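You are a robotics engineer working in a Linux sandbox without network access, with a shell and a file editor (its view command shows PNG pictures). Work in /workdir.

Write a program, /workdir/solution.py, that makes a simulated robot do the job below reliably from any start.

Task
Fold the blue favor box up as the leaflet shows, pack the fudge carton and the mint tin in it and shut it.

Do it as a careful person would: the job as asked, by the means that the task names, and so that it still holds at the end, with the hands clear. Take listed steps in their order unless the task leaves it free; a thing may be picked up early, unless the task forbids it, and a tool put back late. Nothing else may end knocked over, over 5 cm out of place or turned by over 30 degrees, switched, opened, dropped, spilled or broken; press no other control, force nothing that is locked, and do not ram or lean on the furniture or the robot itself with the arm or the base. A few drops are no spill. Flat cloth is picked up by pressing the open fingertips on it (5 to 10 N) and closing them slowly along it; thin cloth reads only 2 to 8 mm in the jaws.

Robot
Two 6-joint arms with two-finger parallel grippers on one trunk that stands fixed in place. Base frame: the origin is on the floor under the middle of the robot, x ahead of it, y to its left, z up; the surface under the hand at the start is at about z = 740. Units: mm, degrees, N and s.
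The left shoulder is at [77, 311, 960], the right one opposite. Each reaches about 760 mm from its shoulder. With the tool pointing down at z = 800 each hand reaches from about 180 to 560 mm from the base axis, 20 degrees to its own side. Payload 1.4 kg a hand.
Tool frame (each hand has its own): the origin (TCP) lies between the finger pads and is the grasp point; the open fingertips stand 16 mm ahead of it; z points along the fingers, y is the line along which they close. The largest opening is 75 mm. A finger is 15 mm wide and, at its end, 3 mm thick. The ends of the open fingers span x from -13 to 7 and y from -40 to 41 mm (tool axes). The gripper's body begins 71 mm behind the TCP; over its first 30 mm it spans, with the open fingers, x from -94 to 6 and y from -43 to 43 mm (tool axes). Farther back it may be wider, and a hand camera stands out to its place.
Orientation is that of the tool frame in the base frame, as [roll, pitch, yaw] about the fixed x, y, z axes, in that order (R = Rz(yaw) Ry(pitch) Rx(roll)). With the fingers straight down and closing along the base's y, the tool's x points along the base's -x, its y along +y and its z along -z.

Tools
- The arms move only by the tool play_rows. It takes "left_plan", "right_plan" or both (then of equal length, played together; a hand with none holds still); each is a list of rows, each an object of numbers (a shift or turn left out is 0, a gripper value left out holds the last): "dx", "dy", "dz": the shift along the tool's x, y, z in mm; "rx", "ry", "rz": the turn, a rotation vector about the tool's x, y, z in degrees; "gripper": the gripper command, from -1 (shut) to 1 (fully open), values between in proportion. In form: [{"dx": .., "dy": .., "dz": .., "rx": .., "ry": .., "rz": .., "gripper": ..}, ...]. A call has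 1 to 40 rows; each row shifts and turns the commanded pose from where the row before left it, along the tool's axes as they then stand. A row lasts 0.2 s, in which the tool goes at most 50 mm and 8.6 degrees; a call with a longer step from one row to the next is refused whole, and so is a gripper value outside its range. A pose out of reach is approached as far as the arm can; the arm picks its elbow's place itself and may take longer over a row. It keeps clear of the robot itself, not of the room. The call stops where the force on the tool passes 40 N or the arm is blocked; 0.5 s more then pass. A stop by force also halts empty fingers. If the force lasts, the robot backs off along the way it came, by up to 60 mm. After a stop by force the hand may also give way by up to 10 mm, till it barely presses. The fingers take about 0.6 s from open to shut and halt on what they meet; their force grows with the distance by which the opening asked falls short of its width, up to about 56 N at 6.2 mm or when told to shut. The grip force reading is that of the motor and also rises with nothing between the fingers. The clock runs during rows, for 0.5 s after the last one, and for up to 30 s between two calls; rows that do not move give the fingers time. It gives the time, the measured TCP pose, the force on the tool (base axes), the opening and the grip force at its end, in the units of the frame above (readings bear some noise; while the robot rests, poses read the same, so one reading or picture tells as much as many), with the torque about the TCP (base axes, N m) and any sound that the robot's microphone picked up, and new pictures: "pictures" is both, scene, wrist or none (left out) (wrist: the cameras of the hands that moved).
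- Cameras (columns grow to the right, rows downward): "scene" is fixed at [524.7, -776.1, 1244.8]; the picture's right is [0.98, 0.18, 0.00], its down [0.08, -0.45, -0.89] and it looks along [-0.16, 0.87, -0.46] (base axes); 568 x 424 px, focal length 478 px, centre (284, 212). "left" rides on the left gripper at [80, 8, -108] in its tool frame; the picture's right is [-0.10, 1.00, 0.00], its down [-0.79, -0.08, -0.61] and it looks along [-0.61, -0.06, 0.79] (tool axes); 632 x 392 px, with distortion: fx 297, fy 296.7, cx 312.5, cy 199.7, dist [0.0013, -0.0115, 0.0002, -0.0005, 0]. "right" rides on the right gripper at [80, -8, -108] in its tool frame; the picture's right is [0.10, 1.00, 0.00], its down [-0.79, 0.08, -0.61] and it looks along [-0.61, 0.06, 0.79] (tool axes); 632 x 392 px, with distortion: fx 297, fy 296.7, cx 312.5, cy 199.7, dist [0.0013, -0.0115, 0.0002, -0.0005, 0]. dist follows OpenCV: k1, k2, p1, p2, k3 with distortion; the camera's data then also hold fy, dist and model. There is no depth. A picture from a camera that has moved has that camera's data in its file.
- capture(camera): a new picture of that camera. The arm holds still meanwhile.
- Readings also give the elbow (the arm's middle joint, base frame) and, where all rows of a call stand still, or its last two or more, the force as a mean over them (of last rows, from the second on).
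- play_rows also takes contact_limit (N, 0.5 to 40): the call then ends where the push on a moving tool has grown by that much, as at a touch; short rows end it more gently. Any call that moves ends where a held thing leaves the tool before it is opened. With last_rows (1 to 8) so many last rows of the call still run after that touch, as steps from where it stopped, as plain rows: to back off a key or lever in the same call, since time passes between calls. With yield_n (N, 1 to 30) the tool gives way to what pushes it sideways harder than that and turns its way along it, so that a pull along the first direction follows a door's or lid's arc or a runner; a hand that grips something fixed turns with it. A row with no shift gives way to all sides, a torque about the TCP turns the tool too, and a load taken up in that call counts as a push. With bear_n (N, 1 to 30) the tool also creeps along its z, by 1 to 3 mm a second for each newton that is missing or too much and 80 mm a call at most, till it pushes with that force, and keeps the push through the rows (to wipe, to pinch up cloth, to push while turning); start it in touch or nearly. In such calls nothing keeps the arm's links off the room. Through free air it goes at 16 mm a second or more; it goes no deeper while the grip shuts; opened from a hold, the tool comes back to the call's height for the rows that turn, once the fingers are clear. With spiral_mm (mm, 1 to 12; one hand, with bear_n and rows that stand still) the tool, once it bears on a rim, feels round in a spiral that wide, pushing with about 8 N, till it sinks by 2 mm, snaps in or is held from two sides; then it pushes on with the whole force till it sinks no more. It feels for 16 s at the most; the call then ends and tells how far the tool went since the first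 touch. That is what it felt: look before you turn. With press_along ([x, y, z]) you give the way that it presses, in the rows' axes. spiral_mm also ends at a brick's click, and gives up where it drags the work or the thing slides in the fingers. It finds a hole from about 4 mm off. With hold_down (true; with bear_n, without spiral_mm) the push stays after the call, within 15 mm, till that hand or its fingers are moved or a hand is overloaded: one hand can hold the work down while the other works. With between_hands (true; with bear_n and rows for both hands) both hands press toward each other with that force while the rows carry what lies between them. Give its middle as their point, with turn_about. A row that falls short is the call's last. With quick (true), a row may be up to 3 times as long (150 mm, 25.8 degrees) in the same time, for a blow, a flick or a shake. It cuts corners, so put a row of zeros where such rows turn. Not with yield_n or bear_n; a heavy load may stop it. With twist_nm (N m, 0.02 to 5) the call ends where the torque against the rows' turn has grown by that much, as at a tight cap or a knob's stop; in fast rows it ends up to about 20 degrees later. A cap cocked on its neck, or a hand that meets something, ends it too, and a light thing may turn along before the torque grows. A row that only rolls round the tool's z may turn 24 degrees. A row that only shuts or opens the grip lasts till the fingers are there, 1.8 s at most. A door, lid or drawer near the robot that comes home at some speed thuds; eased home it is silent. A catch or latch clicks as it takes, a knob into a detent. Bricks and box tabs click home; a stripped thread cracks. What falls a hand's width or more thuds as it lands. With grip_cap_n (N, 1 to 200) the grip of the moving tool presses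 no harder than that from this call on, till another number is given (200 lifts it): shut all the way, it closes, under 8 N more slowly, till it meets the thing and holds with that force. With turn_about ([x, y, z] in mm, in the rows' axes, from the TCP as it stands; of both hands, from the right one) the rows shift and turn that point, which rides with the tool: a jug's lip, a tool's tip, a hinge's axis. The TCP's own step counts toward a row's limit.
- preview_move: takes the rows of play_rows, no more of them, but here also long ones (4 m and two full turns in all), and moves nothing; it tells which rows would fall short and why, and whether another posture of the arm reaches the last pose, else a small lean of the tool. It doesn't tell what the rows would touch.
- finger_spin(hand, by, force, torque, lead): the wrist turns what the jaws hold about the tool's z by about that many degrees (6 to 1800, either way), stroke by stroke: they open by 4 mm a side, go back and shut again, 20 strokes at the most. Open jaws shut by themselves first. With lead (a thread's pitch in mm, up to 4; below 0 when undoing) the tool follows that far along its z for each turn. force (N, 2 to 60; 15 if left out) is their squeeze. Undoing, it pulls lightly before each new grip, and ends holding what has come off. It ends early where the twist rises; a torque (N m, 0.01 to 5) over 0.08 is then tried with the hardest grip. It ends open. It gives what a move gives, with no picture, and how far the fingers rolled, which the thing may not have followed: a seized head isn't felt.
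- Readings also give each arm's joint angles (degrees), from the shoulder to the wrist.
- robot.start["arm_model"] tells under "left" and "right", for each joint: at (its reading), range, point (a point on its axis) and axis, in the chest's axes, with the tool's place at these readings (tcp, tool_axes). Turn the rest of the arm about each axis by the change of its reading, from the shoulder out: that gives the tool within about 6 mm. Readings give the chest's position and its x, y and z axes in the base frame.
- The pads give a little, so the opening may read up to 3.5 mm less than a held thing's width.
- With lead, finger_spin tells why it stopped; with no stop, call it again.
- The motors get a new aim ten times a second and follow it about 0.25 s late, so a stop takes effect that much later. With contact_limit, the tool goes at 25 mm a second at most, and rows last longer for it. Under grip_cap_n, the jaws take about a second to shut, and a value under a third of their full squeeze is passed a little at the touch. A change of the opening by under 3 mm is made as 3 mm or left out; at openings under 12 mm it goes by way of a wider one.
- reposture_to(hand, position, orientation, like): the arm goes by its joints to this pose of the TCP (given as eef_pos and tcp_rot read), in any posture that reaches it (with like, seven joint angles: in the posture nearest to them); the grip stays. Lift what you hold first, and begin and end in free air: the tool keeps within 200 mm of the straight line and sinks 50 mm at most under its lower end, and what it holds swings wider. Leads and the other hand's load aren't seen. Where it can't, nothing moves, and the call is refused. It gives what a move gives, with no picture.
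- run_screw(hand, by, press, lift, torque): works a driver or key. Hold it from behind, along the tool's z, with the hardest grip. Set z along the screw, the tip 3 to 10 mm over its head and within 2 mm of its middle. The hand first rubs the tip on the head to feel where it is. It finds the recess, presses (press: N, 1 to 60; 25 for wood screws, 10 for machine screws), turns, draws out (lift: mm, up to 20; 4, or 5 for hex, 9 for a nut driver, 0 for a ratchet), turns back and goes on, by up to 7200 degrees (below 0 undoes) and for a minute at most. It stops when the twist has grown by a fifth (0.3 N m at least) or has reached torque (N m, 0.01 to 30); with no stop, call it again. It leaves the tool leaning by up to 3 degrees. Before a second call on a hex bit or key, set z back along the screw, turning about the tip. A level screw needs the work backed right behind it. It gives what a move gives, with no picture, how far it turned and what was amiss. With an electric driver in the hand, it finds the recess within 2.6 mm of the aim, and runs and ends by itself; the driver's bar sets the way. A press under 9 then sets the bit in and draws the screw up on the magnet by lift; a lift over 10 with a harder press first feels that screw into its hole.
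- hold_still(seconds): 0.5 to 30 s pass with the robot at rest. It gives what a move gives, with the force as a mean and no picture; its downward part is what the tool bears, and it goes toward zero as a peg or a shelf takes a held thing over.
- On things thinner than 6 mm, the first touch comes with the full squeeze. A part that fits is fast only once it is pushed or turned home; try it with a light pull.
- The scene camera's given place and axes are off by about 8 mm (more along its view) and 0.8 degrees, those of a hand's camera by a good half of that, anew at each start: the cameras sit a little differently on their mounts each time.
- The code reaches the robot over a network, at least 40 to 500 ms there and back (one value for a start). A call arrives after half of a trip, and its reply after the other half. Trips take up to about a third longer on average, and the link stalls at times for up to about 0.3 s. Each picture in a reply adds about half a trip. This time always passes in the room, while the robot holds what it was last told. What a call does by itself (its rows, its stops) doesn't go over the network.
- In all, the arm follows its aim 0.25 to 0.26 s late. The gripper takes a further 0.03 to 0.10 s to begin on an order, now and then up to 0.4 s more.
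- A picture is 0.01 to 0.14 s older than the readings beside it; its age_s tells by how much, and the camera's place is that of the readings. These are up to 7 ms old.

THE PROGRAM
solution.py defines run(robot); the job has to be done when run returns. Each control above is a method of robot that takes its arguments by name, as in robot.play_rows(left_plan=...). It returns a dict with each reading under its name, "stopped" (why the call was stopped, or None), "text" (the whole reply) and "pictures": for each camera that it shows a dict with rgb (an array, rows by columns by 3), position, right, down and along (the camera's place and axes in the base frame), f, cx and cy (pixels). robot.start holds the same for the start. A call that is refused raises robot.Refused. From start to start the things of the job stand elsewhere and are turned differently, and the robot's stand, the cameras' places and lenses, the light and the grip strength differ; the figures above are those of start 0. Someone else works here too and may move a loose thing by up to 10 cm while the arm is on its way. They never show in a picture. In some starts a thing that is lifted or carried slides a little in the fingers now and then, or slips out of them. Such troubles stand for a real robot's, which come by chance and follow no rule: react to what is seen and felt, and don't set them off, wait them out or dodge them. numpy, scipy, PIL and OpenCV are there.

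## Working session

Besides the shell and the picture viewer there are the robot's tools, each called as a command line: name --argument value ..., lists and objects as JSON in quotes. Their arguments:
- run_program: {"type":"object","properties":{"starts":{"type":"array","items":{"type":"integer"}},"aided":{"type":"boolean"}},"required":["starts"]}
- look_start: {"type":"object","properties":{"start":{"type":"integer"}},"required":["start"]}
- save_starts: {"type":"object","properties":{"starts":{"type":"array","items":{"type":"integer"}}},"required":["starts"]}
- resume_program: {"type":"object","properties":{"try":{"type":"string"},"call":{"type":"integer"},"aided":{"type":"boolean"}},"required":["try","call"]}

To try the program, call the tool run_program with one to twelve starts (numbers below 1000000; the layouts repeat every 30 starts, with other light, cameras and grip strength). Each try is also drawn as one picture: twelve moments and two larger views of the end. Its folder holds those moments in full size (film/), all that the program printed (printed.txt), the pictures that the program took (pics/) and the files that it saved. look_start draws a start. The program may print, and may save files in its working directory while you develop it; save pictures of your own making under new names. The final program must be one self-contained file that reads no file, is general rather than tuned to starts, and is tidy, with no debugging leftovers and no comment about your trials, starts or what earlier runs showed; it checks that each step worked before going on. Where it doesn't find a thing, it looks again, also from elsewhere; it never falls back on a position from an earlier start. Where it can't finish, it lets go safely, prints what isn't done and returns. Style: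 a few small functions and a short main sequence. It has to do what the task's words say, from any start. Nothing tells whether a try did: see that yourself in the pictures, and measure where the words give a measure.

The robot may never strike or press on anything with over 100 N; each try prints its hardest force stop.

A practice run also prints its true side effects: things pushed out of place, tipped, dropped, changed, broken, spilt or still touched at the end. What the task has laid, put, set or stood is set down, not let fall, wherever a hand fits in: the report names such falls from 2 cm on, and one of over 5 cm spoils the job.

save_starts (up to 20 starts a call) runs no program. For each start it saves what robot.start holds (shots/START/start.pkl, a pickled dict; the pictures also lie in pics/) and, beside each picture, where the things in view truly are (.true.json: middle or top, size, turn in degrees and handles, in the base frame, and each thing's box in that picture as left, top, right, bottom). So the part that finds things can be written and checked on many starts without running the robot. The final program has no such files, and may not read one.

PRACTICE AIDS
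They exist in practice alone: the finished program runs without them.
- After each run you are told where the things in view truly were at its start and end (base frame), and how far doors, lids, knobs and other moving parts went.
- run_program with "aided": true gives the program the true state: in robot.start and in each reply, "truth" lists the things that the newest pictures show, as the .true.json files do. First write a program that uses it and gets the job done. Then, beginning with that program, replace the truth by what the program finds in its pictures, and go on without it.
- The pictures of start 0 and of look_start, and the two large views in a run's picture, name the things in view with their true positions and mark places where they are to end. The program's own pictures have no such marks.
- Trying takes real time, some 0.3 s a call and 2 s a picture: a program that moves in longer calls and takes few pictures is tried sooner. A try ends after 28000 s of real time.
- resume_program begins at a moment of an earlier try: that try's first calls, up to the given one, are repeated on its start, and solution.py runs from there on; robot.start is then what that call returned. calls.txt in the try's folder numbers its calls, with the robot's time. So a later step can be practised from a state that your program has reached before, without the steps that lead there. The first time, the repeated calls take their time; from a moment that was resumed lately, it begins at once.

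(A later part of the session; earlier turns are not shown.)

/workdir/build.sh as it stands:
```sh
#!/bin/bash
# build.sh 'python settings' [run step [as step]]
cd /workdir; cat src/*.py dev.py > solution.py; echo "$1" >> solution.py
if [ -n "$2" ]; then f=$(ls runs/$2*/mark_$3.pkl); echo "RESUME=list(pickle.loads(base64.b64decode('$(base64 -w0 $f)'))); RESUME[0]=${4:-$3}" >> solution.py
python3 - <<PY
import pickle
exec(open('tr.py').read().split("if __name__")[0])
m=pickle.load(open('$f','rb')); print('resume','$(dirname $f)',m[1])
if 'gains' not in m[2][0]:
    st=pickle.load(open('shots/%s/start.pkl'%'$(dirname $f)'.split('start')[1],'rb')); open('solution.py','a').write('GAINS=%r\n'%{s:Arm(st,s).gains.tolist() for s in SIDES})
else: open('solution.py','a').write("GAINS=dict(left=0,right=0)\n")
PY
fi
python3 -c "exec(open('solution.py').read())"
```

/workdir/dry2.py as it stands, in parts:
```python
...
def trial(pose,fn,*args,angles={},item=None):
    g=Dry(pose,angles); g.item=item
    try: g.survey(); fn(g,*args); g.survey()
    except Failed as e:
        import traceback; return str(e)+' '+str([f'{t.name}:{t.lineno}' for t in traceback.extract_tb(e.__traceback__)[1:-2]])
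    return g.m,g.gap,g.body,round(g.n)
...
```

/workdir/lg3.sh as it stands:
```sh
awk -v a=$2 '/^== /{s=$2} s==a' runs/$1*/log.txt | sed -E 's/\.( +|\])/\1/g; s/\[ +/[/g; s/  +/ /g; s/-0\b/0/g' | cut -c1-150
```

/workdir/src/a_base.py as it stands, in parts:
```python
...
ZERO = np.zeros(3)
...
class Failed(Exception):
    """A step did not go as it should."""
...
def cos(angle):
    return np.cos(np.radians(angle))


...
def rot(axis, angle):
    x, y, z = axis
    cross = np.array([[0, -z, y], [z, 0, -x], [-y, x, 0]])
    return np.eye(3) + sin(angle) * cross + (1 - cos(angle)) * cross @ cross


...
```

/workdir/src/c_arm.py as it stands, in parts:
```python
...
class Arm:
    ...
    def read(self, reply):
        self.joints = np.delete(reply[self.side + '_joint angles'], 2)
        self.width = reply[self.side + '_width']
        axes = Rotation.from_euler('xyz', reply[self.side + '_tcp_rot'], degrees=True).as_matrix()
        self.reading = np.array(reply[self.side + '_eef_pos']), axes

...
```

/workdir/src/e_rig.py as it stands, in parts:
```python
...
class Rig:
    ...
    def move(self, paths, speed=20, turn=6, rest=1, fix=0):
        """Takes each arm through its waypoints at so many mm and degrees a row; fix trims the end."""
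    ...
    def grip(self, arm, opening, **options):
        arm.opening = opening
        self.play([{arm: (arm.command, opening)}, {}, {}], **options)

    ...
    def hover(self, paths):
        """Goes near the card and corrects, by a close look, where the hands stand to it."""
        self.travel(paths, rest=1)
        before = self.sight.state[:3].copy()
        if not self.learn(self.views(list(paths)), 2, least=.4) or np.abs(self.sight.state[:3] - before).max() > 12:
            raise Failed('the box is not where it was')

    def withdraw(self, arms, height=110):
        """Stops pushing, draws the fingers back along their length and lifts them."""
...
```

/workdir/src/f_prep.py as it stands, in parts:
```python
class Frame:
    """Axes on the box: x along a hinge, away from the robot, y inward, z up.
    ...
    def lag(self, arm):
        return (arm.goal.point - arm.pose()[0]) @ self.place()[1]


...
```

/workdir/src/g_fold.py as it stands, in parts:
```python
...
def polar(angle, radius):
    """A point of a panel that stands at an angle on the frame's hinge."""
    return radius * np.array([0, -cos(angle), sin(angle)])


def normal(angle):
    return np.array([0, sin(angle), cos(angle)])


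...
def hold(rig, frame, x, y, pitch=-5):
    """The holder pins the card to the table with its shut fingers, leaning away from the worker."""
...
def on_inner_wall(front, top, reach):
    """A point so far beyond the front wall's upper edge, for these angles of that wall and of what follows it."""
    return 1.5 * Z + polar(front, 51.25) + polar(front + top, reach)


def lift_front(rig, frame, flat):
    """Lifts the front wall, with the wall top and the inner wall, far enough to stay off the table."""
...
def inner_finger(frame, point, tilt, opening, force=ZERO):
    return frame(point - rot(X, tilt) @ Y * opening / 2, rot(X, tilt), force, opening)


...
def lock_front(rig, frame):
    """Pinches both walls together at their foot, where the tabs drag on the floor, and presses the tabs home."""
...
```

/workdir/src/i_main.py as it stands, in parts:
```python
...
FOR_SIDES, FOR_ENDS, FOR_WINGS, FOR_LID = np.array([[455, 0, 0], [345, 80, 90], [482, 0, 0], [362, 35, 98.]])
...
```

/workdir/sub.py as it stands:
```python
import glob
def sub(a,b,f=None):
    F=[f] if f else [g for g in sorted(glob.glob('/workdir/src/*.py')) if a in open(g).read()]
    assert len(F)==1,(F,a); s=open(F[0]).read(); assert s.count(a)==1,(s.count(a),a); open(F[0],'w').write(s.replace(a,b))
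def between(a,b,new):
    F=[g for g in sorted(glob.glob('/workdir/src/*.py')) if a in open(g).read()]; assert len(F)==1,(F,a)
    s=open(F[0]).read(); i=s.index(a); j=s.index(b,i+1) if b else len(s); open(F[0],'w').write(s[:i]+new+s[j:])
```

```bash
cd /workdir; cat > e1.py <<'EOF'
from sub import *
between('def inner_finger(', 'def lock_front(', '''def finger(frame, point, tilt, opening, force=ZERO, side=1):
    """The worker's inner fingertip, or with side -1 its outer one, is at the point."""
    return frame(point - side * rot(X, tilt) @ Y * opening / 2, rot(X, tilt), force, opening)


def sweep_front(rig, frame):
    """The back of the inner finger stands the front wall up and lays the inner wall over the ears."""
    def behind(front, rest):
        angle = front + rest
        point = on_inner_wall(front, rest, 38) - max(1.5, 25.5 - .3 * angle) * normal(angle)
        return finger(frame, point, np.interp(angle, [90, 180], [25, 5]), 56, 2 * normal((front + angle) / 2))
    worker = frame.worker
    rig.hover({worker: [finger(frame, [0, -112, z], 25, 56) for z in (100, 33)]})
    for angles in (*np.linspace((22, 16), (50, 70), 5), (70, 72), (88, 72)):
        rig.move({worker: [behind(*angles)]}, speed=6, rest=0)
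    rig.move({worker: [finger(frame, 52.75 * Z + polar(a, 40) - 1.5 * normal(a), 45 - a / 4.5, 56, 4 * normal(a))
                       for a in (170, 180)]}, speed=6)


def prop_front(rig, frame, front):
    """The outer finger stands up a front wall whose inner wall is bent over already."""
    def under(angle, push):
        return finger(frame, polar(angle, 42) - np.interp(angle, [10, 50], [4, 1]) * Y + 2 * Z, 50, 75,
                      push * normal(angle), -1)
    worker, start = frame.worker, max(front - 8, 3)
    rig.hover({worker: [finger(frame, polar(start, 42) + polar(40, 75) - 6 * Y, 50, 75, side=-1)]})
    rig.move({worker: [finger(frame, polar(start, 42) + 2 * Z - 14 * Y, 50, 75, side=-1)]}, speed=10, fix=1)
    for angle in np.linspace(start, 90, 6):
        rig.move({worker: [under(angle, 3)]}, speed=6, rest=0)
    push = 3
    for _ in range(3):
        push += np.clip(frame.lag(worker)[1] - 2, 0, 8) / 4
        rig.move({worker: [under(90, push)]})
    rig.move({worker: [finger(frame, [0, -1, 42], tilt, opening, [0, push, -down], -1)
                       for tilt, opening, down in ((50, 48, 0), (16, 44, 3))]}, speed=5, turn=4)


def roll_front(rig, frame):
    """The fingers straddle the front wall and the inner wall, and turn that one down."""
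    for a in (15, 30, 45):
        point = 52.75 * Z + 6.85 * Y + polar(180 + a, 36) - 1.5 * normal(180 + a)
        way = finger(frame, point, max(0, 5 - a / 6), point[1] + 1.5 + max(0, 10 - a / 3), [0, .8, -5 * cos(a)])
        rig.move({frame.worker: [way]}, speed=4, rest=2)
        if a > 15 and frame.lag(frame.worker)[1] > 10:
            raise Failed('the front wall does not stand upright')


''')
between('def lock_front(', None, '''def lock_front(rig, frame):
    """Pinches both walls together at their foot, where the tabs drag on the floor, and presses the tabs home."""
    worker, rig.clicks = frame.worker, 0

    def pinch(height, opening, down):
        way = frame([0, max(3.5, opening / 2 - 2), height], force=[0, .8, -down], opening=opening)
        rig.move({worker: [way]}, speed=3, rest=3)
    for _ in range(3):
        pinch(5, 32, 4)
        pinch(7, 0, -1)
        if worker.width < 12:
            break
    for _ in range(3):
        pinch(7, 13, 0)
        pinch(28, 13, -2)
        pinch(26, 0, 0)
        rig.grip(worker, 0, grip_cap_n=10)
        for force in 10, 16, 22:
            pinch(20, 0, force)
        pinch(18, 0, 0)
        rig.grip(worker, 13, grip_cap_n=200)
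        if rig.clicks > 1:
            break
    rig.grip(worker, 40)


def fold_front(rig):
    frame, sight = Frame(rig, (61.5, 0), (-1, 0)), rig.sight
    front, rest = sight['front wall'], sight['wall top'] + sight['inner wall']
    _, y, z = on_inner_wall(front, rest, 55)
    hold(rig, frame, 0, 82)
    if y < -60 and z < 35:
        return lift_front(rig, frame, z < 10)
    if rest > 60:
        prop_front(rig, frame, front)
    else:
        sweep_front(rig, frame)
    roll_front(rig, frame)
    lock_front(rig, frame)
    rig.withdraw(rig.arms, 120)
    sight['front wall'], sight['wall top'], sight['inner wall'] = (90, 84, 96) if rig.clicks else (50, 50, 55)
''')
EOF
python3 e1.py; cat dry2.py | head -60; ls runs/109_start29 runs/111*; sed -n 295,305p runs/109_start29/calls.txt | cut -c1-200
```

```text
import pickle,sys,types,glob
for f in sorted(glob.glob('src/*.py')): exec(open(f).read())
np.set_printoptions(precision=0,suppress=True,linewidth=200)
ST=pickle.load(open('shots/0/start.pkl','rb'))
KS=np.array([[-95.5,34.3,-82.5,6.7],[-28.8,43.3,-73.5,9.6],[-22.1,-10.5,-25.7,8.4],[91,6.8,-128.5,12.2],[-37.5,-1.2,-154.2,27]]); KT=np.r_[KS,KS[:3]*[1,-1,1,1],[[0,0,10,8]]]
def balls(a,q):
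    p,R,P,A=a.chain(q); C=p+(KT[:,:3]*[1,a.sign,1])@R.T
    w=a.width/2; F=np.array([[0,s*(w+1.5),13,5] for s in (1,-1)]+[[-6,s*(w+5),-10,9] for s in (1,-1)]+[[-14,s*(w+8),-35,12] for s in (1,-1)]); F[:,1]=F[:,1].clip(-40,40)
    return np.r_[C,p+F[:,:3]@R.T,[P[3],P[4]+A[4]*30.9,P[4]-A[4]*27.7,(P[3]+P[4])/2],np.linspace(P[2],P[3],8)[:-1]],np.r_[KT[:,3],F[:,3],49.2,33.3,34.7,30.1,[35]*7]
class Dry(Rig):
    def __init__(s,pose,angles={}):
        Rig.__init__(s,types.SimpleNamespace(start=ST)); s.sight.state[:3]=pose; s.q={a:a.joints for a in s.arms}; s.n=0
        for k,v in angles.items(): s.sight[k]=v
        s.reset(); s.overlook(*LOOKOUTS[0]); s.reset()
    def reset(s): s.m=(99,); s.gap=(999,); s.n=0; s.body=(999,)
    def play(s,ticks,**k):
        fr=sys._getframe(1)
        while fr.f_code.co_name in('move','travel','hover','grip','withdraw'): fr=fr.f_back
        tag=f'{fr.f_code.co_name}:{fr.f_lineno}'; s.n+=len(ticks)*.2+.8
        for t in ticks:
            for a,(q,w) in t.items():
                s.q[a]=q; m=np.minimum(q-a.range[:,0],a.range[:,1]-q); m[2]=q[2]-15
                s.m=min(s.m,(round(m.min()),a.side,int(m.argmin())+1,tag))
                if w is not None: a.width=max(w,2)
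                P,A=a.chain(q)[:2]; c=P+A@[91,7*a.sign,-128]; s.body=min(s.body,(round(min(np.hypot(max(c[0]-148,0),max(c[2]-858,0))-27,c[0]-76)),a.side,tag))
            (A,ra),(B,rb)=(balls(a,s.q[a]) for a in s.arms)
            D=np.linalg.norm(A[:,None]-B[None],axis=2)-ra[:,None]-rb
            s.gap=min(s.gap,(round(D.min()),tag,*map(int,np.unravel_index(D.argmin(),D.shape))))
        for a in s.arms: a.joints=a.wanted.copy() if a.goal.force[1]==0 or 'lift' not in tag else a.solve(a.goal._replace(point=a.goal.point-6*Z),a.wanted)[0]
    clicks=property(lambda s:2,lambda s,v:None)
    def wait(s,t): s.n+=t
    def views(s,arms): s.n+=1; return [types.SimpleNamespace(find=lambda n,h=0:(5,*s.item),tcp=ZERO,tool=np.eye(3))]*2
    def learn(s,*a,**k): return True
check_held=lambda *a:None
def locate(g,n): g.overlook(*LOOKOUTS[0]); return np.array(g.item,float)
def trial(pose,fn,*args,angles={},item=None):
    g=Dry(pose,angles); g.item=item
    try: g.survey(); fn(g,*args); g.survey()
    except Failed as e:
        import traceback; return str(e)+' '+str([f'{t.name}:{t.lineno}' for t in traceback.extract_tb(e.__traceback__)[1:-2]])
    return g.m,g.gap,g.body,round(g.n)
if __name__=='__main__':
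  print('look',trial(FOR_SIDES,lambda g:[g.overlook(*p) for p in LOOKOUTS]))
  for s in SIDES:
    print(s,'side',trial(FOR_SIDES,fold_side,s)); print('wing',trial(FOR_WINGS,fold_wing,s))
    for e in('front','back'): print(e,'ear',trial(FOR_ENDS,fold_ear,s,e,angles={f'{s} {e} ear':-20}))
  for a in(0,22,51): print('front',trial(FOR_ENDS,fold_front,angles={'front wall':a,'wall top':a*a/26}))
  for f in(fold_flap,raise_back): print(f.__name__,trial(FOR_LID,f))
  print('shut',trial(FOR_LID,shut,angles={'back wall':33}))
  print('pack',*[trial(FOR_LID,pack,n,item=(380,y,0)) for n in LABELS for y in (415,-415)],sep='\n')
  up={'left side':88,'right side':88}
  for a,b in((FOR_SIDES,FOR_ENDS),(FOR_ENDS,FOR_WINGS),(FOR_WINGS,FOR_LID)): print('carry',trial(a,bring,b,angles=up))
  for p in((403,-22,16),(516,-263,-52),(537,53,-47),(315,-37,-177),(423,166,-178),(499,109,108)): print(p,trial(p,bring,FOR_SIDES))
runs/109_start29:
calls.txt
film
film.png
log.txt
mark_1.pkl
mark_10.pkl
mark_11.pkl
mark_12.pkl
mark_13.pkl
mark_14.pkl
mark_15.pkl
mark_16.pkl
mark_17.pkl
mark_2.pkl
mark_3.pkl
mark_4.pkl
mark_5.pkl
mark_6.pkl
mark_7.pkl
mark_8.pkl
mark_9.pkl
pics
printed.txt
rec.pkl
solution.py

runs/111_start29:
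calls.txt
film
film.png
log.txt
mark_8.pkl
pics
printed.txt
rec.pkl
solution.py
295 790.6 s play_rows
296 793.6 s play_rows
297 797.4 s play_rows
298 800.9 s play_rows
299 802.1 s play_rows
300 810.8 s play_rows
301 811.9 s play_rows
302 814.8 s play_rows
303 817.8 s play_rows
304 820.0 s play_rows
305 821.1 s play_rows
```

```bash
cd /workdir; python3 - <<'EOF'
from sub import *
sub("[0, -112, z], 25, 56) for z in (100, 33)","[0, -120, z], 25, 56) for z in (100, 34)")
EOF
cat > t21.py <<'EOF'
exec(open('dry2.py').read().split("if __name__")[0])
for d in ([0,0,0],[15,0,5],[-15,0,-5],[0,15,5],[0,-15,-5]):
  for a,b in((22,20),(5,93),(50,110)): print(d,a,b,trial(FOR_ENDS+d,fold_front,angles={'front wall':a,'wall top':b}))
EOF
python3 t21.py; ./build.sh "VERB=2; KEEP=1; STOP=8; TRIES=3; REPOSE={'front wall':30,'wall top':25}; WATCH=('lift','roll_front','sweep_front','prop_front')" 109_start29 8
```

```text
[0, 0, 0] 22 20 ((19, 'right', 4, 'overlook:109'), (43, 'fold_front:260', 6, 6), (36, 'right', 'hold:24'), 64)
[0, 0, 0] 5 93 ((19, 'right', 4, 'overlook:109'), (43, 'fold_front:260', 6, 6), (36, 'right', 'hold:24'), 70)
[0, 0, 0] 50 110 ((19, 'right', 4, 'overlook:109'), (43, 'fold_front:260', 6, 6), (36, 'right', 'hold:24'), 69)
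[15, 0, 5] 22 20 ((19, 'right', 4, 'overlook:109'), (41, 'fold_front:260', 6, 6), (61, 'right', 'hold:24'), 64)
[15, 0, 5] 5 93 ((19, 'right', 4, 'overlook:109'), (41, 'fold_front:260', 6, 6), (61, 'right', 'hold:24'), 70)
[15, 0, 5] 50 110 ((19, 'right', 4, 'overlook:109'), (41, 'fold_front:260', 6, 6), (61, 'right', 'hold:24'), 69)
[-15, 0, -5] 22 20 ((19, 'right', 4, 'overlook:109'), (43, 'fold_front:260', 6, 6), (12, 'right', 'hold:24'), 65)
[-15, 0, -5] 5 93 ((19, 'right', 4, 'overlook:109'), (43, 'fold_front:260', 6, 6), (12, 'right', 'hold:24'), 70)
[-15, 0, -5] 50 110 ((19, 'right', 4, 'overlook:109'), (43, 'fold_front:260', 6, 6), (12, 'right', 'hold:24'), 70)
[0, 15, 5] 22 20 ((18, 'right', 4, 'overlook:109'), (41, 'fold_front:260', 6, 6), (46, 'right', 'hold:24'), 64)
[0, 15, 5] 5 93 ((19, 'right', 4, 'overlook:109'), (41, 'fold_front:260', 6, 6), (46, 'right', 'hold:24'), 70)
[0, 15, 5] 50 110 ((19, 'right', 4, 'overlook:109'), (41, 'fold_front:260', 6, 6), (46, 'right', 'hold:24'), 69)
[0, -15, -5] 22 20 ((20, 'left', 4, 'overlook:109'), (43, 'fold_front:260', 6, 6), (27, 'right', 'hold:24'), 65)
[0, -15, -5] 5 93 ((20, 'left', 4, 'overlook:109'), (43, 'fold_front:260', 6, 6), (27, 'right', 'hold:24'), 70)
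[0, -15, -5] 50 110 ((20, 'left', 4, 'overlook:109'), (43, 'fold_front:260', 6, 6), (27, 'right', 'hold:24'), 70)
resume runs/109_start29 245
```

resume_program --try "109_start29" --call 299 --aided true

```text
start 29: the program ran to its end; ended at 884 s after 36 calls; force stops 0; side effects: none; picture: runs/113_start29/film.png
truly, at the start (base frame, mm): blue favor box middle [418.0, 151.0, 741.0], turned -99.0 degrees; fudge carton middle [553.0, 345.0, 749.0], turned 145.0 degrees; blue favor box inside top [420.0, 150.0, 743.0], turned -99.0 degrees; mint tin middle [524.0, -52.0, 749.0], turned -172.0 degrees; blue favor box left front ear middle [349.0, 275.0, 741.0], turned to -0.0 degrees (shut 90.0, open 0.0); blue favor box left side middle [435.0, 262.0, 741.0], turned to -0.0 degrees (shut 90.0, open 0.0); blue favor box inner wall middle [275.0, 172.0, 741.0], turned to -0.0 degrees (shut 90.0, open 0.0)
truly, at the end (base frame, mm): blue favor box middle [342.0, 93.0, 741.0], turned 180.0 degrees; fudge carton middle [321.0, 415.0, 749.0], turned 179.0 degrees; blue favor box inside top [342.0, 91.0, 743.0], turned 180.0 degrees; mint tin middle [325.0, -410.0, 749.0], turned 158.0 degrees; blue favor box left back ear middle [436.0, 7.0, 767.0], turned to -14.8 degrees (shut 90.0, open 0.0); blue favor box back wall middle [342.0, 6.0, 742.0], turned to 0.1 degrees (shut 90.0, open 0.0); blue favor box wall top middle [342.0, 151.0, 793.0], turned to 83.7 degrees (shut 90.0, open 0.0); blue favor box lid middle [342.0, -76.0, 742.0], turned to -0.1 degrees (shut 90.0, open 0.0); blue favor box left side middle [429.0, 93.0, 767.0], turned to 89.0 degrees (shut 90.0, open 0.0); blue favor box left lid wing middle [443.0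, -79.0, 742.0], turned to 0.3 degrees (shut 90.0, open 0.0); blue favor box right back ear middle [247.0, 7.0, 767.0], turned to -15.9 degrees (shut 90.0, open 0.0); blue favor box front wall middle [342.0, 155.0, 767.0], turned to 89.5 degrees (shut 90.0, open 0.0); blue favor box inner wall middle [342.0, 148.0, 768.0], turned to 95.4 degrees (shut 90.0, open 0.0); blue favor box lid flap middle [342.0, -154.0, 742.0], turned to -0.0 degrees (shut 90.0, open 0.0); blue favor box right front ear middle [285.0, 151.0, 767.0], turned to 89.6 degrees (shut 90.0, open 0.0); blue favor box right side middle [255.0, 93.0, 767.0], turned to 89.4 degrees (shut 90.0, open 0.0)
truly, parts that move: blue favor box left front ear turns from 90 (shut) to 0 (open) degrees: -0 at the start, -0 to 90.9 on the way, 89.6 at the end; blue favor box left side turns from 90 (shut) to 0 (open) degrees: -0 at the start, -0 to 90.1 on the way, 89 at the end; blue favor box inner wall turns from 90 (shut) to 0 (open) degrees: -0 at the start, -0 to 111.6 on the way, 95.4 at the end; blue favor box left back ear turns from 90 (shut) to 0 (open) degrees: -14.9 at the start, -14.9 to -14.8 on the way, -14.8 at the end; blue favor box back wall turns from 90 (shut) to 0 (open) degrees: 0.1 at the start, 0.1 to 0.1 on the way, 0.1 at the end; blue favor box wall top turns from 90 (shut) to 0 (open) degrees: 36.5 at the start, 36.5 to 98.4 on the way, 83.7 at the end; blue favor box lid turns from 90 (shut) to 0 (open) degrees: -0.1 at the start, -0.1 to -0 on the way, -0.1 at the end; blue favor box left lid wing turns from 90 (shut) to 0 (open) degrees: 0.3 at the start, 0.3 to 0.3 on the way, 0.3 at the end
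```

```bash
cd /workdir; ./lg3.sh 113 8
```

```text
== 8 fold the front wall and the wall top and the inner wall call 247 t 805
 #249 step lr ok 0.72 [344 92 90] err [2 0 0] fw=29/22 wt=22/36 iw=22/2 3s
 #251 hold rl ok 0.88 [343 91 90] err [1 -1 0] wt=18/36 iw=19/2 1s
 254 sweep_front:7 l[0 -147 22] d[0 -2 0] w56 F[0 0 2] fw=22 wt=36 iw=2 ls=88 lfe=90 lbe=-15 rs=89 rfe=88 rbe=-16 
 #255 sweep_front l ok 0.88 [344 91 90] err [2 -1 0] wt=19/36 iw=19/2 0s
 256 sweep_front:9 l[1 -110 25] d[1 2 4] w56 F[5 -2 -2] 
 257 sweep_front:9 l[3 -94 46] d[3 3 3] w56 F[0 -1 -3] fw=26 
 258 sweep_front:9 l[3 -73 58] d[3 3 2] w56 F[0 -2 -3] fw=37 wt=46 
 259 sweep_front:9 l[3 -58 64] d[3 0 1] w56 F[0 -3 -3] fw=44 wt=52 iw=5 
 260 sweep_front:9 l[4 -42 68] d[4 0 2] w56 F[0 -2 -2] fw=52 wt=60 iw=7 
 261 sweep_front:9 l[4 -14 69] d[4 1 2] w56 F[-4 -3 1] fw=71 
 262 sweep_front:9 l[4 8 63] d[4 2 1] w56 F[-6 -3 2] fw=89 
 263 sweep_front:10 l[3 12 51] d[3 0 -1] w56 F[-4 -2 4] fw=90 wt=77 iw=11 rfe=90 
 264 roll_front:5 l[4 16 42] d[4 -1 -2] w48 F[-4 -4 3] wt=92 
 265 roll_front:5 l[3 19 36] d[3 0 0] w40 F[-4 -4 5] wt=98 iw=14 ls=90 rs=90 
 266 roll_front:5 l[4 18 35] d[4 2 6] w35 F[0 -1 10] iw=21 
 ! heard: click, click
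 #281 step lr ok 0.79 [345 92 90] err [3 -1 0] fw=89/90 wt=84/84 iw=84/95 3s
END call 281 t 883.7 pics 4
```

```bash
cd /workdir; ./build.sh "VERB=2; KEEP=1; STOP=8; TRIES=3; REPOSE={'front wall':29,'wall top':22,'inner wall':22}; WATCH=('lift','roll_front','sweep_front','prop_front')" 109_start29 8
```

```text
resume runs/109_start29 245
```

resume_program --try "109_start29" --call 349 --aided true

```text
start 29: the program ran to its end; ended at 1128 s after 94 calls; force stops 0; side effects: none; picture: runs/114_start29/film.png
truly, at the start (base frame, mm): blue favor box middle [418.0, 151.0, 741.0], turned -99.0 degrees; fudge carton middle [553.0, 345.0, 749.0], turned 145.0 degrees; blue favor box inside top [420.0, 150.0, 743.0], turned -99.0 degrees; mint tin middle [524.0, -52.0, 749.0], turned -172.0 degrees; blue favor box left front ear middle [349.0, 275.0, 741.0], turned to -0.0 degrees (shut 90.0, open 0.0); blue favor box left side middle [435.0, 262.0, 741.0], turned to -0.0 degrees (shut 90.0, open 0.0); blue favor box inner wall middle [275.0, 172.0, 741.0], turned to -0.0 degrees (shut 90.0, open 0.0)
truly, at the end (base frame, mm): blue favor box middle [342.0, 95.0, 741.0], turned 180.0 degrees; fudge carton middle [321.0, 415.0, 749.0], turned 179.0 degrees; blue favor box inside top [342.0, 93.0, 743.0], turned 180.0 degrees; mint tin middle [325.0, -410.0, 749.0], turned 158.0 degrees; blue favor box left back ear middle [436.0, 9.0, 767.0], turned to -14.7 degrees (shut 90.0, open 0.0); blue favor box back wall middle [342.0, 8.0, 742.0], turned to 0.1 degrees (shut 90.0, open 0.0); blue favor box wall top middle [342.0, 154.0, 792.0], turned to 93.6 degrees (shut 90.0, open 0.0); blue favor box lid middle [342.0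, -74.0, 742.0], turned to -0.1 degrees (shut 90.0, open 0.0); blue favor box left lid wing middle [442.0, -77.0, 742.0], turned to 0.2 degrees (shut 90.0, open 0.0); blue favor box left side middle [429.0, 95.0, 767.0], turned to 89.6 degrees (shut 90.0, open 0.0); blue favor box front wall middle [342.0, 157.0, 767.0], turned to 89.5 degrees (shut 90.0, open 0.0); blue favor box right back ear middle [248.0, 10.0, 767.0], turned to -15.7 degrees (shut 90.0, open 0.0); blue favor box inner wall middle [342.0, 150.0, 767.0], turned to 85.6 degrees (shut 90.0, open 0.0); blue favor box lid flap middle [342.0, -152.0, 742.0], turned to 0.5 degrees (shut 90.0, open 0.0); blue favor box right front ear middle [285.0, 154.0, 767.0], turned to 89.6 degrees (shut 90.0, open 0.0); blue favor box right side middle [256.0, 95.0, 767.0], turned to 89.6 degrees (shut 90.0, open 0.0)
truly, parts that move: blue favor box left front ear turns from 90 (shut) to 0 (open) degrees: -0 at the start, -0 to 117.6 on the way, 89.6 at the end; blue favor box left side turns from 90 (shut) to 0 (open) degrees: -0 at the start, -0 to 91.9 on the way, 89.6 at the end; blue favor box inner wall turns from 90 (shut) to 0 (open) degrees: -0 at the start, -0 to 108.3 on the way, 85.6 at the end; blue favor box left back ear turns from 90 (shut) to 0 (open) degrees: -14.9 at the start, -14.9 to -14.7 on the way, -14.7 at the end; blue favor box back wall turns from 90 (shut) to 0 (open) degrees: 0.1 at the start, -0 to 0.2 on the way, 0.1 at the end; blue favor box wall top turns from 90 (shut) to 0 (open) degrees: 36.5 at the start, 36.5 to 157.4 on the way, 93.6 at the end; blue favor box lid turns from 90 (shut) to 0 (open) degrees: -0.1 at the start, -0.2 to -0 on the way, -0.1 at the end; blue favor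 box left lid wing turns from 90 (shut) to 0 (open) degrees: 0.3 at the start, 0.2 to 0.3 on the way, 0.2 at the end
```

```bash
cd /workdir; ./lg3.sh 114 8
```

```text
== 8 fold the front wall and the wall top and the inner wall call 247 t 920
 #249 step lr ok 0.84 [344 94 90] err [1 0 -1] fw=9/5 wt=48/86 iw=51/10 rs=82/89 4s
 #251 hold rl ok 0.92 [344 93 91] err [1 -1 0] wt=48/86 iw=50/10 1s
 254 prop_front:6 l[1 -83 78] d[1 -1 -1] w75 F[0 1 2] fw=5 wt=86 iw=10 ls=88 lfe=85 lbe=-15 rs=81 rfe=88 rbe=-16 
 #255 prop_front l ok 0.81 [343 95 91] err [0 1 0] wt=51/86 iw=51/10 0s
 257 prop_front:7 l[1 -31 33] d[1 0 0] w75 F[-1 -1 2] 
 258 prop_front:9 l[0 -24 38] d[0 -2 5] w75 F[4 -6 -3] fw=11 
 259 prop_front:9 l[0 -20 50] d[0 -1 5] w75 F[3 -6 -2] fw=25 
 260 prop_front:9 l[0 -13 60] d[0 -2 4] w75 F[2 -6 -3] fw=38 
 261 prop_front:9 l[1 -2 71] d[1 -1 6] w75 F[5 -6 1] fw=56 
 262 prop_front:9 l[0 13 78] d[0 2 7] w75 F[4 -7 0] fw=75 wt=83 lfe=88 rfe=102 
 263 prop_front:9 l[0 26 81] d[0 3 8] w75 F[5 -5 0] fw=91 wt=79 lfe=96 rs=87 rfe=111 
 264 prop_front:13 l[0 27 81] d[0 4 9] w75 F[6 -6 0] 
 265 prop_front:13 l[0 26 81] d[0 3 8] w75 F[5 -6 1] BOX[0 1 0 0]
 266 prop_front:13 l[0 26 81] d[0 3 8] w75 F[4 -5 0] 
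 267 prop_front:14 l[1 35 59] d[1 15 11] w44 F[-5 -4 9] fw=73 wt=95 ls=90 lfe=90 rs=90 rfe=90 
 268 roll_front:5 l[1 36 53] d[1 18 9] w47 F[-5 -1 10] iw=12 
 269 roll_front:5 l[2 33 52] d[2 15 16] w40 F[-5 -1 14] 
 270 roll_front:5 l[1 30 51] d[1 14 23] w34 F[2 3 21] wt=93 iw=15 BOX[0 0 0 -1]
 #303 step lr ok 0.81 [343 92 90] err [1 -2 0] fw=50/51 wt=56/94 iw=52/12 lfe=83/89 rs=79/89 3s
 #305 hold rl ok 0.81 [345 93 90] err [3 -1 0] wt=58/94 iw=48/12 lfe=79/89 rs=83/89 1s
 308 prop_front:6 l[-1 -71 103] d[-1 -1 -2] w75 F[0 0 3] fw=51 iw=12 ls=88 rfe=88 BOX[-1 -2 0 0]
 #309 prop_front l ok 0.78 [344 93 90] err [2 -2 0] wt=59/94 iw=48/12 lfe=79/89 rs=83/89 0s
 311 prop_front:7 l[-2 -20 56] d[-2 1 -3] w75 F[4 -2 -2] 
 312 prop_front:9 l[-2 -2 65] d[-2 6 6] w75 F[5 -3 -3] fw=57 
 313 prop_front:9 l[-3 4 68] d[-3 7 5] w75 F[5 -3 -4] fw=66 
 314 prop_front:9 l[-3 9 71] d[-3 6 4] w75 F[6 -4 -4] fw=73 wt=91 
 315 prop_front:9 l[-2 15 74] d[-2 5 3] w75 F[4 -4 -3] fw=82 wt=89 lfe=94 
 316 prop_front:9 l[-2 21 77] d[-2 5 5] w75 F[5 -5 -3] fw=90 rfe=92 
 317 prop_front:9 l[-2 23 72] d[-2 0 -1] w75 F[6 -5 -2] 
 318 prop_front:13 l[-2 24 72] d[-2 1 0] w75 F[5 -5 -2] 
 319 prop_front:13 l[-2 24 72] d[-2 1 0] w75 F[6 -5 -2] 
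 320 prop_front:13 l[-2 24 72] d[-2 1 -1] w75 F[5 -5 -2] 
 321 prop_front:14 l[-3 22 45] d[-3 2 -3] w46 F[-6 -4 2] lfe=92 rfe=91 
 322 roll_front:5 l[-2 22 38] d[-2 4 -6] w49 F[-5 -2 2] fw=88 wt=96 ls=90 lfe=90 rfe=90 
 323 roll_front:5 l[-2 18 35] d[-2 0 -1] w40 F[-5 -5 4] wt=98 iw=20 
 324 roll_front:5 l[-1 16 31] d[-1 0 3] w35 F[-1 0 8] fw=90 iw=29 
 ! heard: click, click
 #339 step lr ok 0.74 [344 94 90] err [2 -1 0] fw=89/90 wt=82/94 iw=82/86 lfe=79/90 rs=82/90 3s
END call 339 t 1127.7 pics 7
```

```bash
cd /workdir; python3 - <<'EOF'
from sub import *
between('def prop_front(', 'def roll_front(', '''def prop_front(rig, frame, front):
    """The outer finger stands up a front wall whose inner wall is bent over already.

    The pad clings to the wall's edge on the way up, so it takes a new hold lower down."""
    def outer(point, force=ZERO, tilt=50, opening=75):
        return finger(frame, point, tilt, opening, force, -1)
    worker, start = frame.worker, max(front - 8, 3)
    rig.hover({worker: [outer(polar(start, 42) + polar(40, 75) - 6 * Y)]})
    for first in start, 42:
        rig.move({worker: [outer(polar(first, 42) - 14 * Y + 2 * Z)]}, speed=8, fix=1)
        rig.move({worker: [outer(polar(angle, 42) - 2 * Y + 2 * Z, 2.5 * normal(angle))
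                           for angle in np.linspace(first, 90, 6)]}, speed=5, rest=3)
    rig.move({worker: [outer([0, -1, 42], 3 * Y, 50, 48), outer([0, -1, 42], [0, 3, -3], 16, 44)]}, speed=5, turn=4)


''')
sub("if a > 15 and frame.lag(frame.worker)[1] > 10:","if a > 15 and abs(frame.lag(frame.worker)[1]) > 10:")
sub("'the front wall does not stand upright'","'the walls are not between the fingers'")
EOF
./build.sh "VERB=2; KEEP=1; STOP=8; TRIES=3; REPOSE={'front wall':29,'wall top':22,'inner wall':22}; WATCH=('lift','roll_front','sweep_front','prop_front')" 109_start29 8
```

```text
resume runs/109_start29 245
```

resume_program --try "109_start29" --call 349 --aided true

```text
start 29: the program ran to its end; ended at 1005 s after 35 calls; force stops 0; side effects: none; picture: runs/115_start29/film.png
truly, at the start (base frame, mm): blue favor box middle [418.0, 151.0, 741.0], turned -99.0 degrees; fudge carton middle [553.0, 345.0, 749.0], turned 145.0 degrees; blue favor box inside top [420.0, 150.0, 743.0], turned -99.0 degrees; mint tin middle [524.0, -52.0, 749.0], turned -172.0 degrees; blue favor box left front ear middle [349.0, 275.0, 741.0], turned to -0.0 degrees (shut 90.0, open 0.0); blue favor box left side middle [435.0, 262.0, 741.0], turned to -0.0 degrees (shut 90.0, open 0.0); blue favor box inner wall middle [275.0, 172.0, 741.0], turned to -0.0 degrees (shut 90.0, open 0.0)
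truly, at the end (base frame, mm): blue favor box middle [342.0, 94.0, 741.0], turned -179.0 degrees; fudge carton middle [321.0, 415.0, 749.0], turned 179.0 degrees; blue favor box inside top [342.0, 92.0, 743.0], turned -179.0 degrees; mint tin middle [325.0, -410.0, 749.0], turned 158.0 degrees; blue favor box left back ear middle [437.0, 9.0, 767.0], turned to -14.8 degrees (shut 90.0, open 0.0); blue favor box back wall middle [343.0, 7.0, 742.0], turned to 0.1 degrees (shut 90.0, open 0.0); blue favor box wall top middle [342.0, 152.0, 792.0], turned to 94.8 degrees (shut 90.0, open 0.0); blue favor box lid middle [344.0, -75.0, 742.0], turned to -0.1 degrees (shut 90.0, open 0.0); blue favor box left lid wing middle [445.0, -77.0, 742.0], turned to 0.2 degrees (shut 90.0, open 0.0); blue favor box left side middle [429.0, 95.0, 767.0], turned to 89.8 degrees (shut 90.0, open 0.0); blue favor box right back ear middle [249.0, 7.0, 767.0], turned to -15.8 degrees (shut 90.0, open 0.0); blue favor box front wall middle [342.0, 156.0, 767.0], turned to 89.5 degrees (shut 90.0, open 0.0); blue favor box inner wall middle [342.0, 148.0, 767.0], turned to 84.4 degrees (shut 90.0, open 0.0); blue favor box lid flap middle [345.0, -153.0, 742.0], turned to 0.0 degrees (shut 90.0, open 0.0); blue favor box right front ear middle [285.0, 152.0, 767.0], turned to 89.6 degrees (shut 90.0, open 0.0); blue favor box right side middle [256.0, 93.0, 767.0], turned to 90.1 degrees (shut 90.0, open 0.0)
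truly, parts that move: blue favor box left front ear turns from 90 (shut) to 0 (open) degrees: -0 at the start, -0 to 91.4 on the way, 89.6 at the end; blue favor box left side turns from 90 (shut) to 0 (open) degrees: -0 at the start, -0 to 90.3 on the way, 89.8 at the end; blue favor box inner wall turns from 90 (shut) to 0 (open) degrees: -0 at the start, -0 to 107.4 on the way, 84.4 at the end; blue favor box left back ear turns from 90 (shut) to 0 (open) degrees: -14.8 at the start, -14.8 to -14.8 on the way, -14.8 at the end; blue favor box back wall turns from 90 (shut) to 0 (open) degrees: 0.1 at the start, 0.1 to 0.1 on the way, 0.1 at the end; blue favor box lid turns from 90 (shut) to 0 (open) degrees: -0.2 at the start, -0.2 to -0.1 on the way, -0.1 at the end; blue favor box left lid wing turns from 90 (shut) to 0 (open) degrees: 0.3 at the start, 0.2 to 0.3 on the way, 0.2 at the end; blue favor box wall top turns from 90 (shut) to 0 (open) degrees: 86.5 at the start, 72.8 to 97.9 on the way, 94.8 at the end
```

```bash
cd /workdir; ./lg3.sh 115 8
```

```text
== 8 fold the front wall and the wall top and the inner wall call 247 t 920
 #249 step lr ok 0.85 [344 94 90] err [1 0 -1] fw=9/5 wt=48/86 iw=51/10 rs=82/89 3s
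 #251 hold rl ok 0.91 [343 93 91] err [0 -1 0] wt=47/86 iw=50/10 1s
 254 prop_front:7 l[1 -83 79] d[1 -2 -1] w75 F[1 0 2] fw=5 wt=86 iw=10 ls=88 lfe=85 lbe=-15 rs=81 rfe=88 rbe=-16 
 #255 prop_front l ok 0.81 [343 95 91] err [0 1 0] wt=51/86 iw=51/10 0s
 257 prop_front:9 l[1 -33 32] d[1 -1 -1] w75 F[1 -1 2] 
 258 prop_front:10 l[-1 23 80] d[-1 1 7] w75 F[4 -4 1] fw=87 wt=80 lfe=91 rs=85 rfe=112 
 260 prop_front:9 l[1 -20 59] d[1 1 0] w75 F[4 0 -3] fw=43 lfe=90 rfe=88 
 261 prop_front:10 l[-1 22 74] d[-1 0 1] w75 F[4 -4 -1] fw=85 rfe=97 
 262 prop_front:12 l[-3 23 46] d[-3 3 -2] w45 F[-5 -5 2] fw=89 wt=81 rs=88 rfe=92 BOX[0 1 0 0]
 263 roll_front:5 l[-2 22 39] d[-2 5 -5] w48 F[-5 -2 2] fw=87 wt=94 iw=15 rs=90 rfe=89 
 264 roll_front:5 l[-2 20 35] d[-2 1 -1] w41 F[-5 -4 5] wt=98 iw=20 ls=90 
 265 roll_front:5 l[-2 17 35] d[-2 1 6] w36 F[0 1 10] iw=25 
 ! heard: click, click
 #280 step lr ok 0.73 [345 93 90] err [3 -1 -1] fw=89/90 wt=77/95 iw=77/84 lfe=84/90 rs=80/90 3s
END call 280 t 1004.3 pics 4
```

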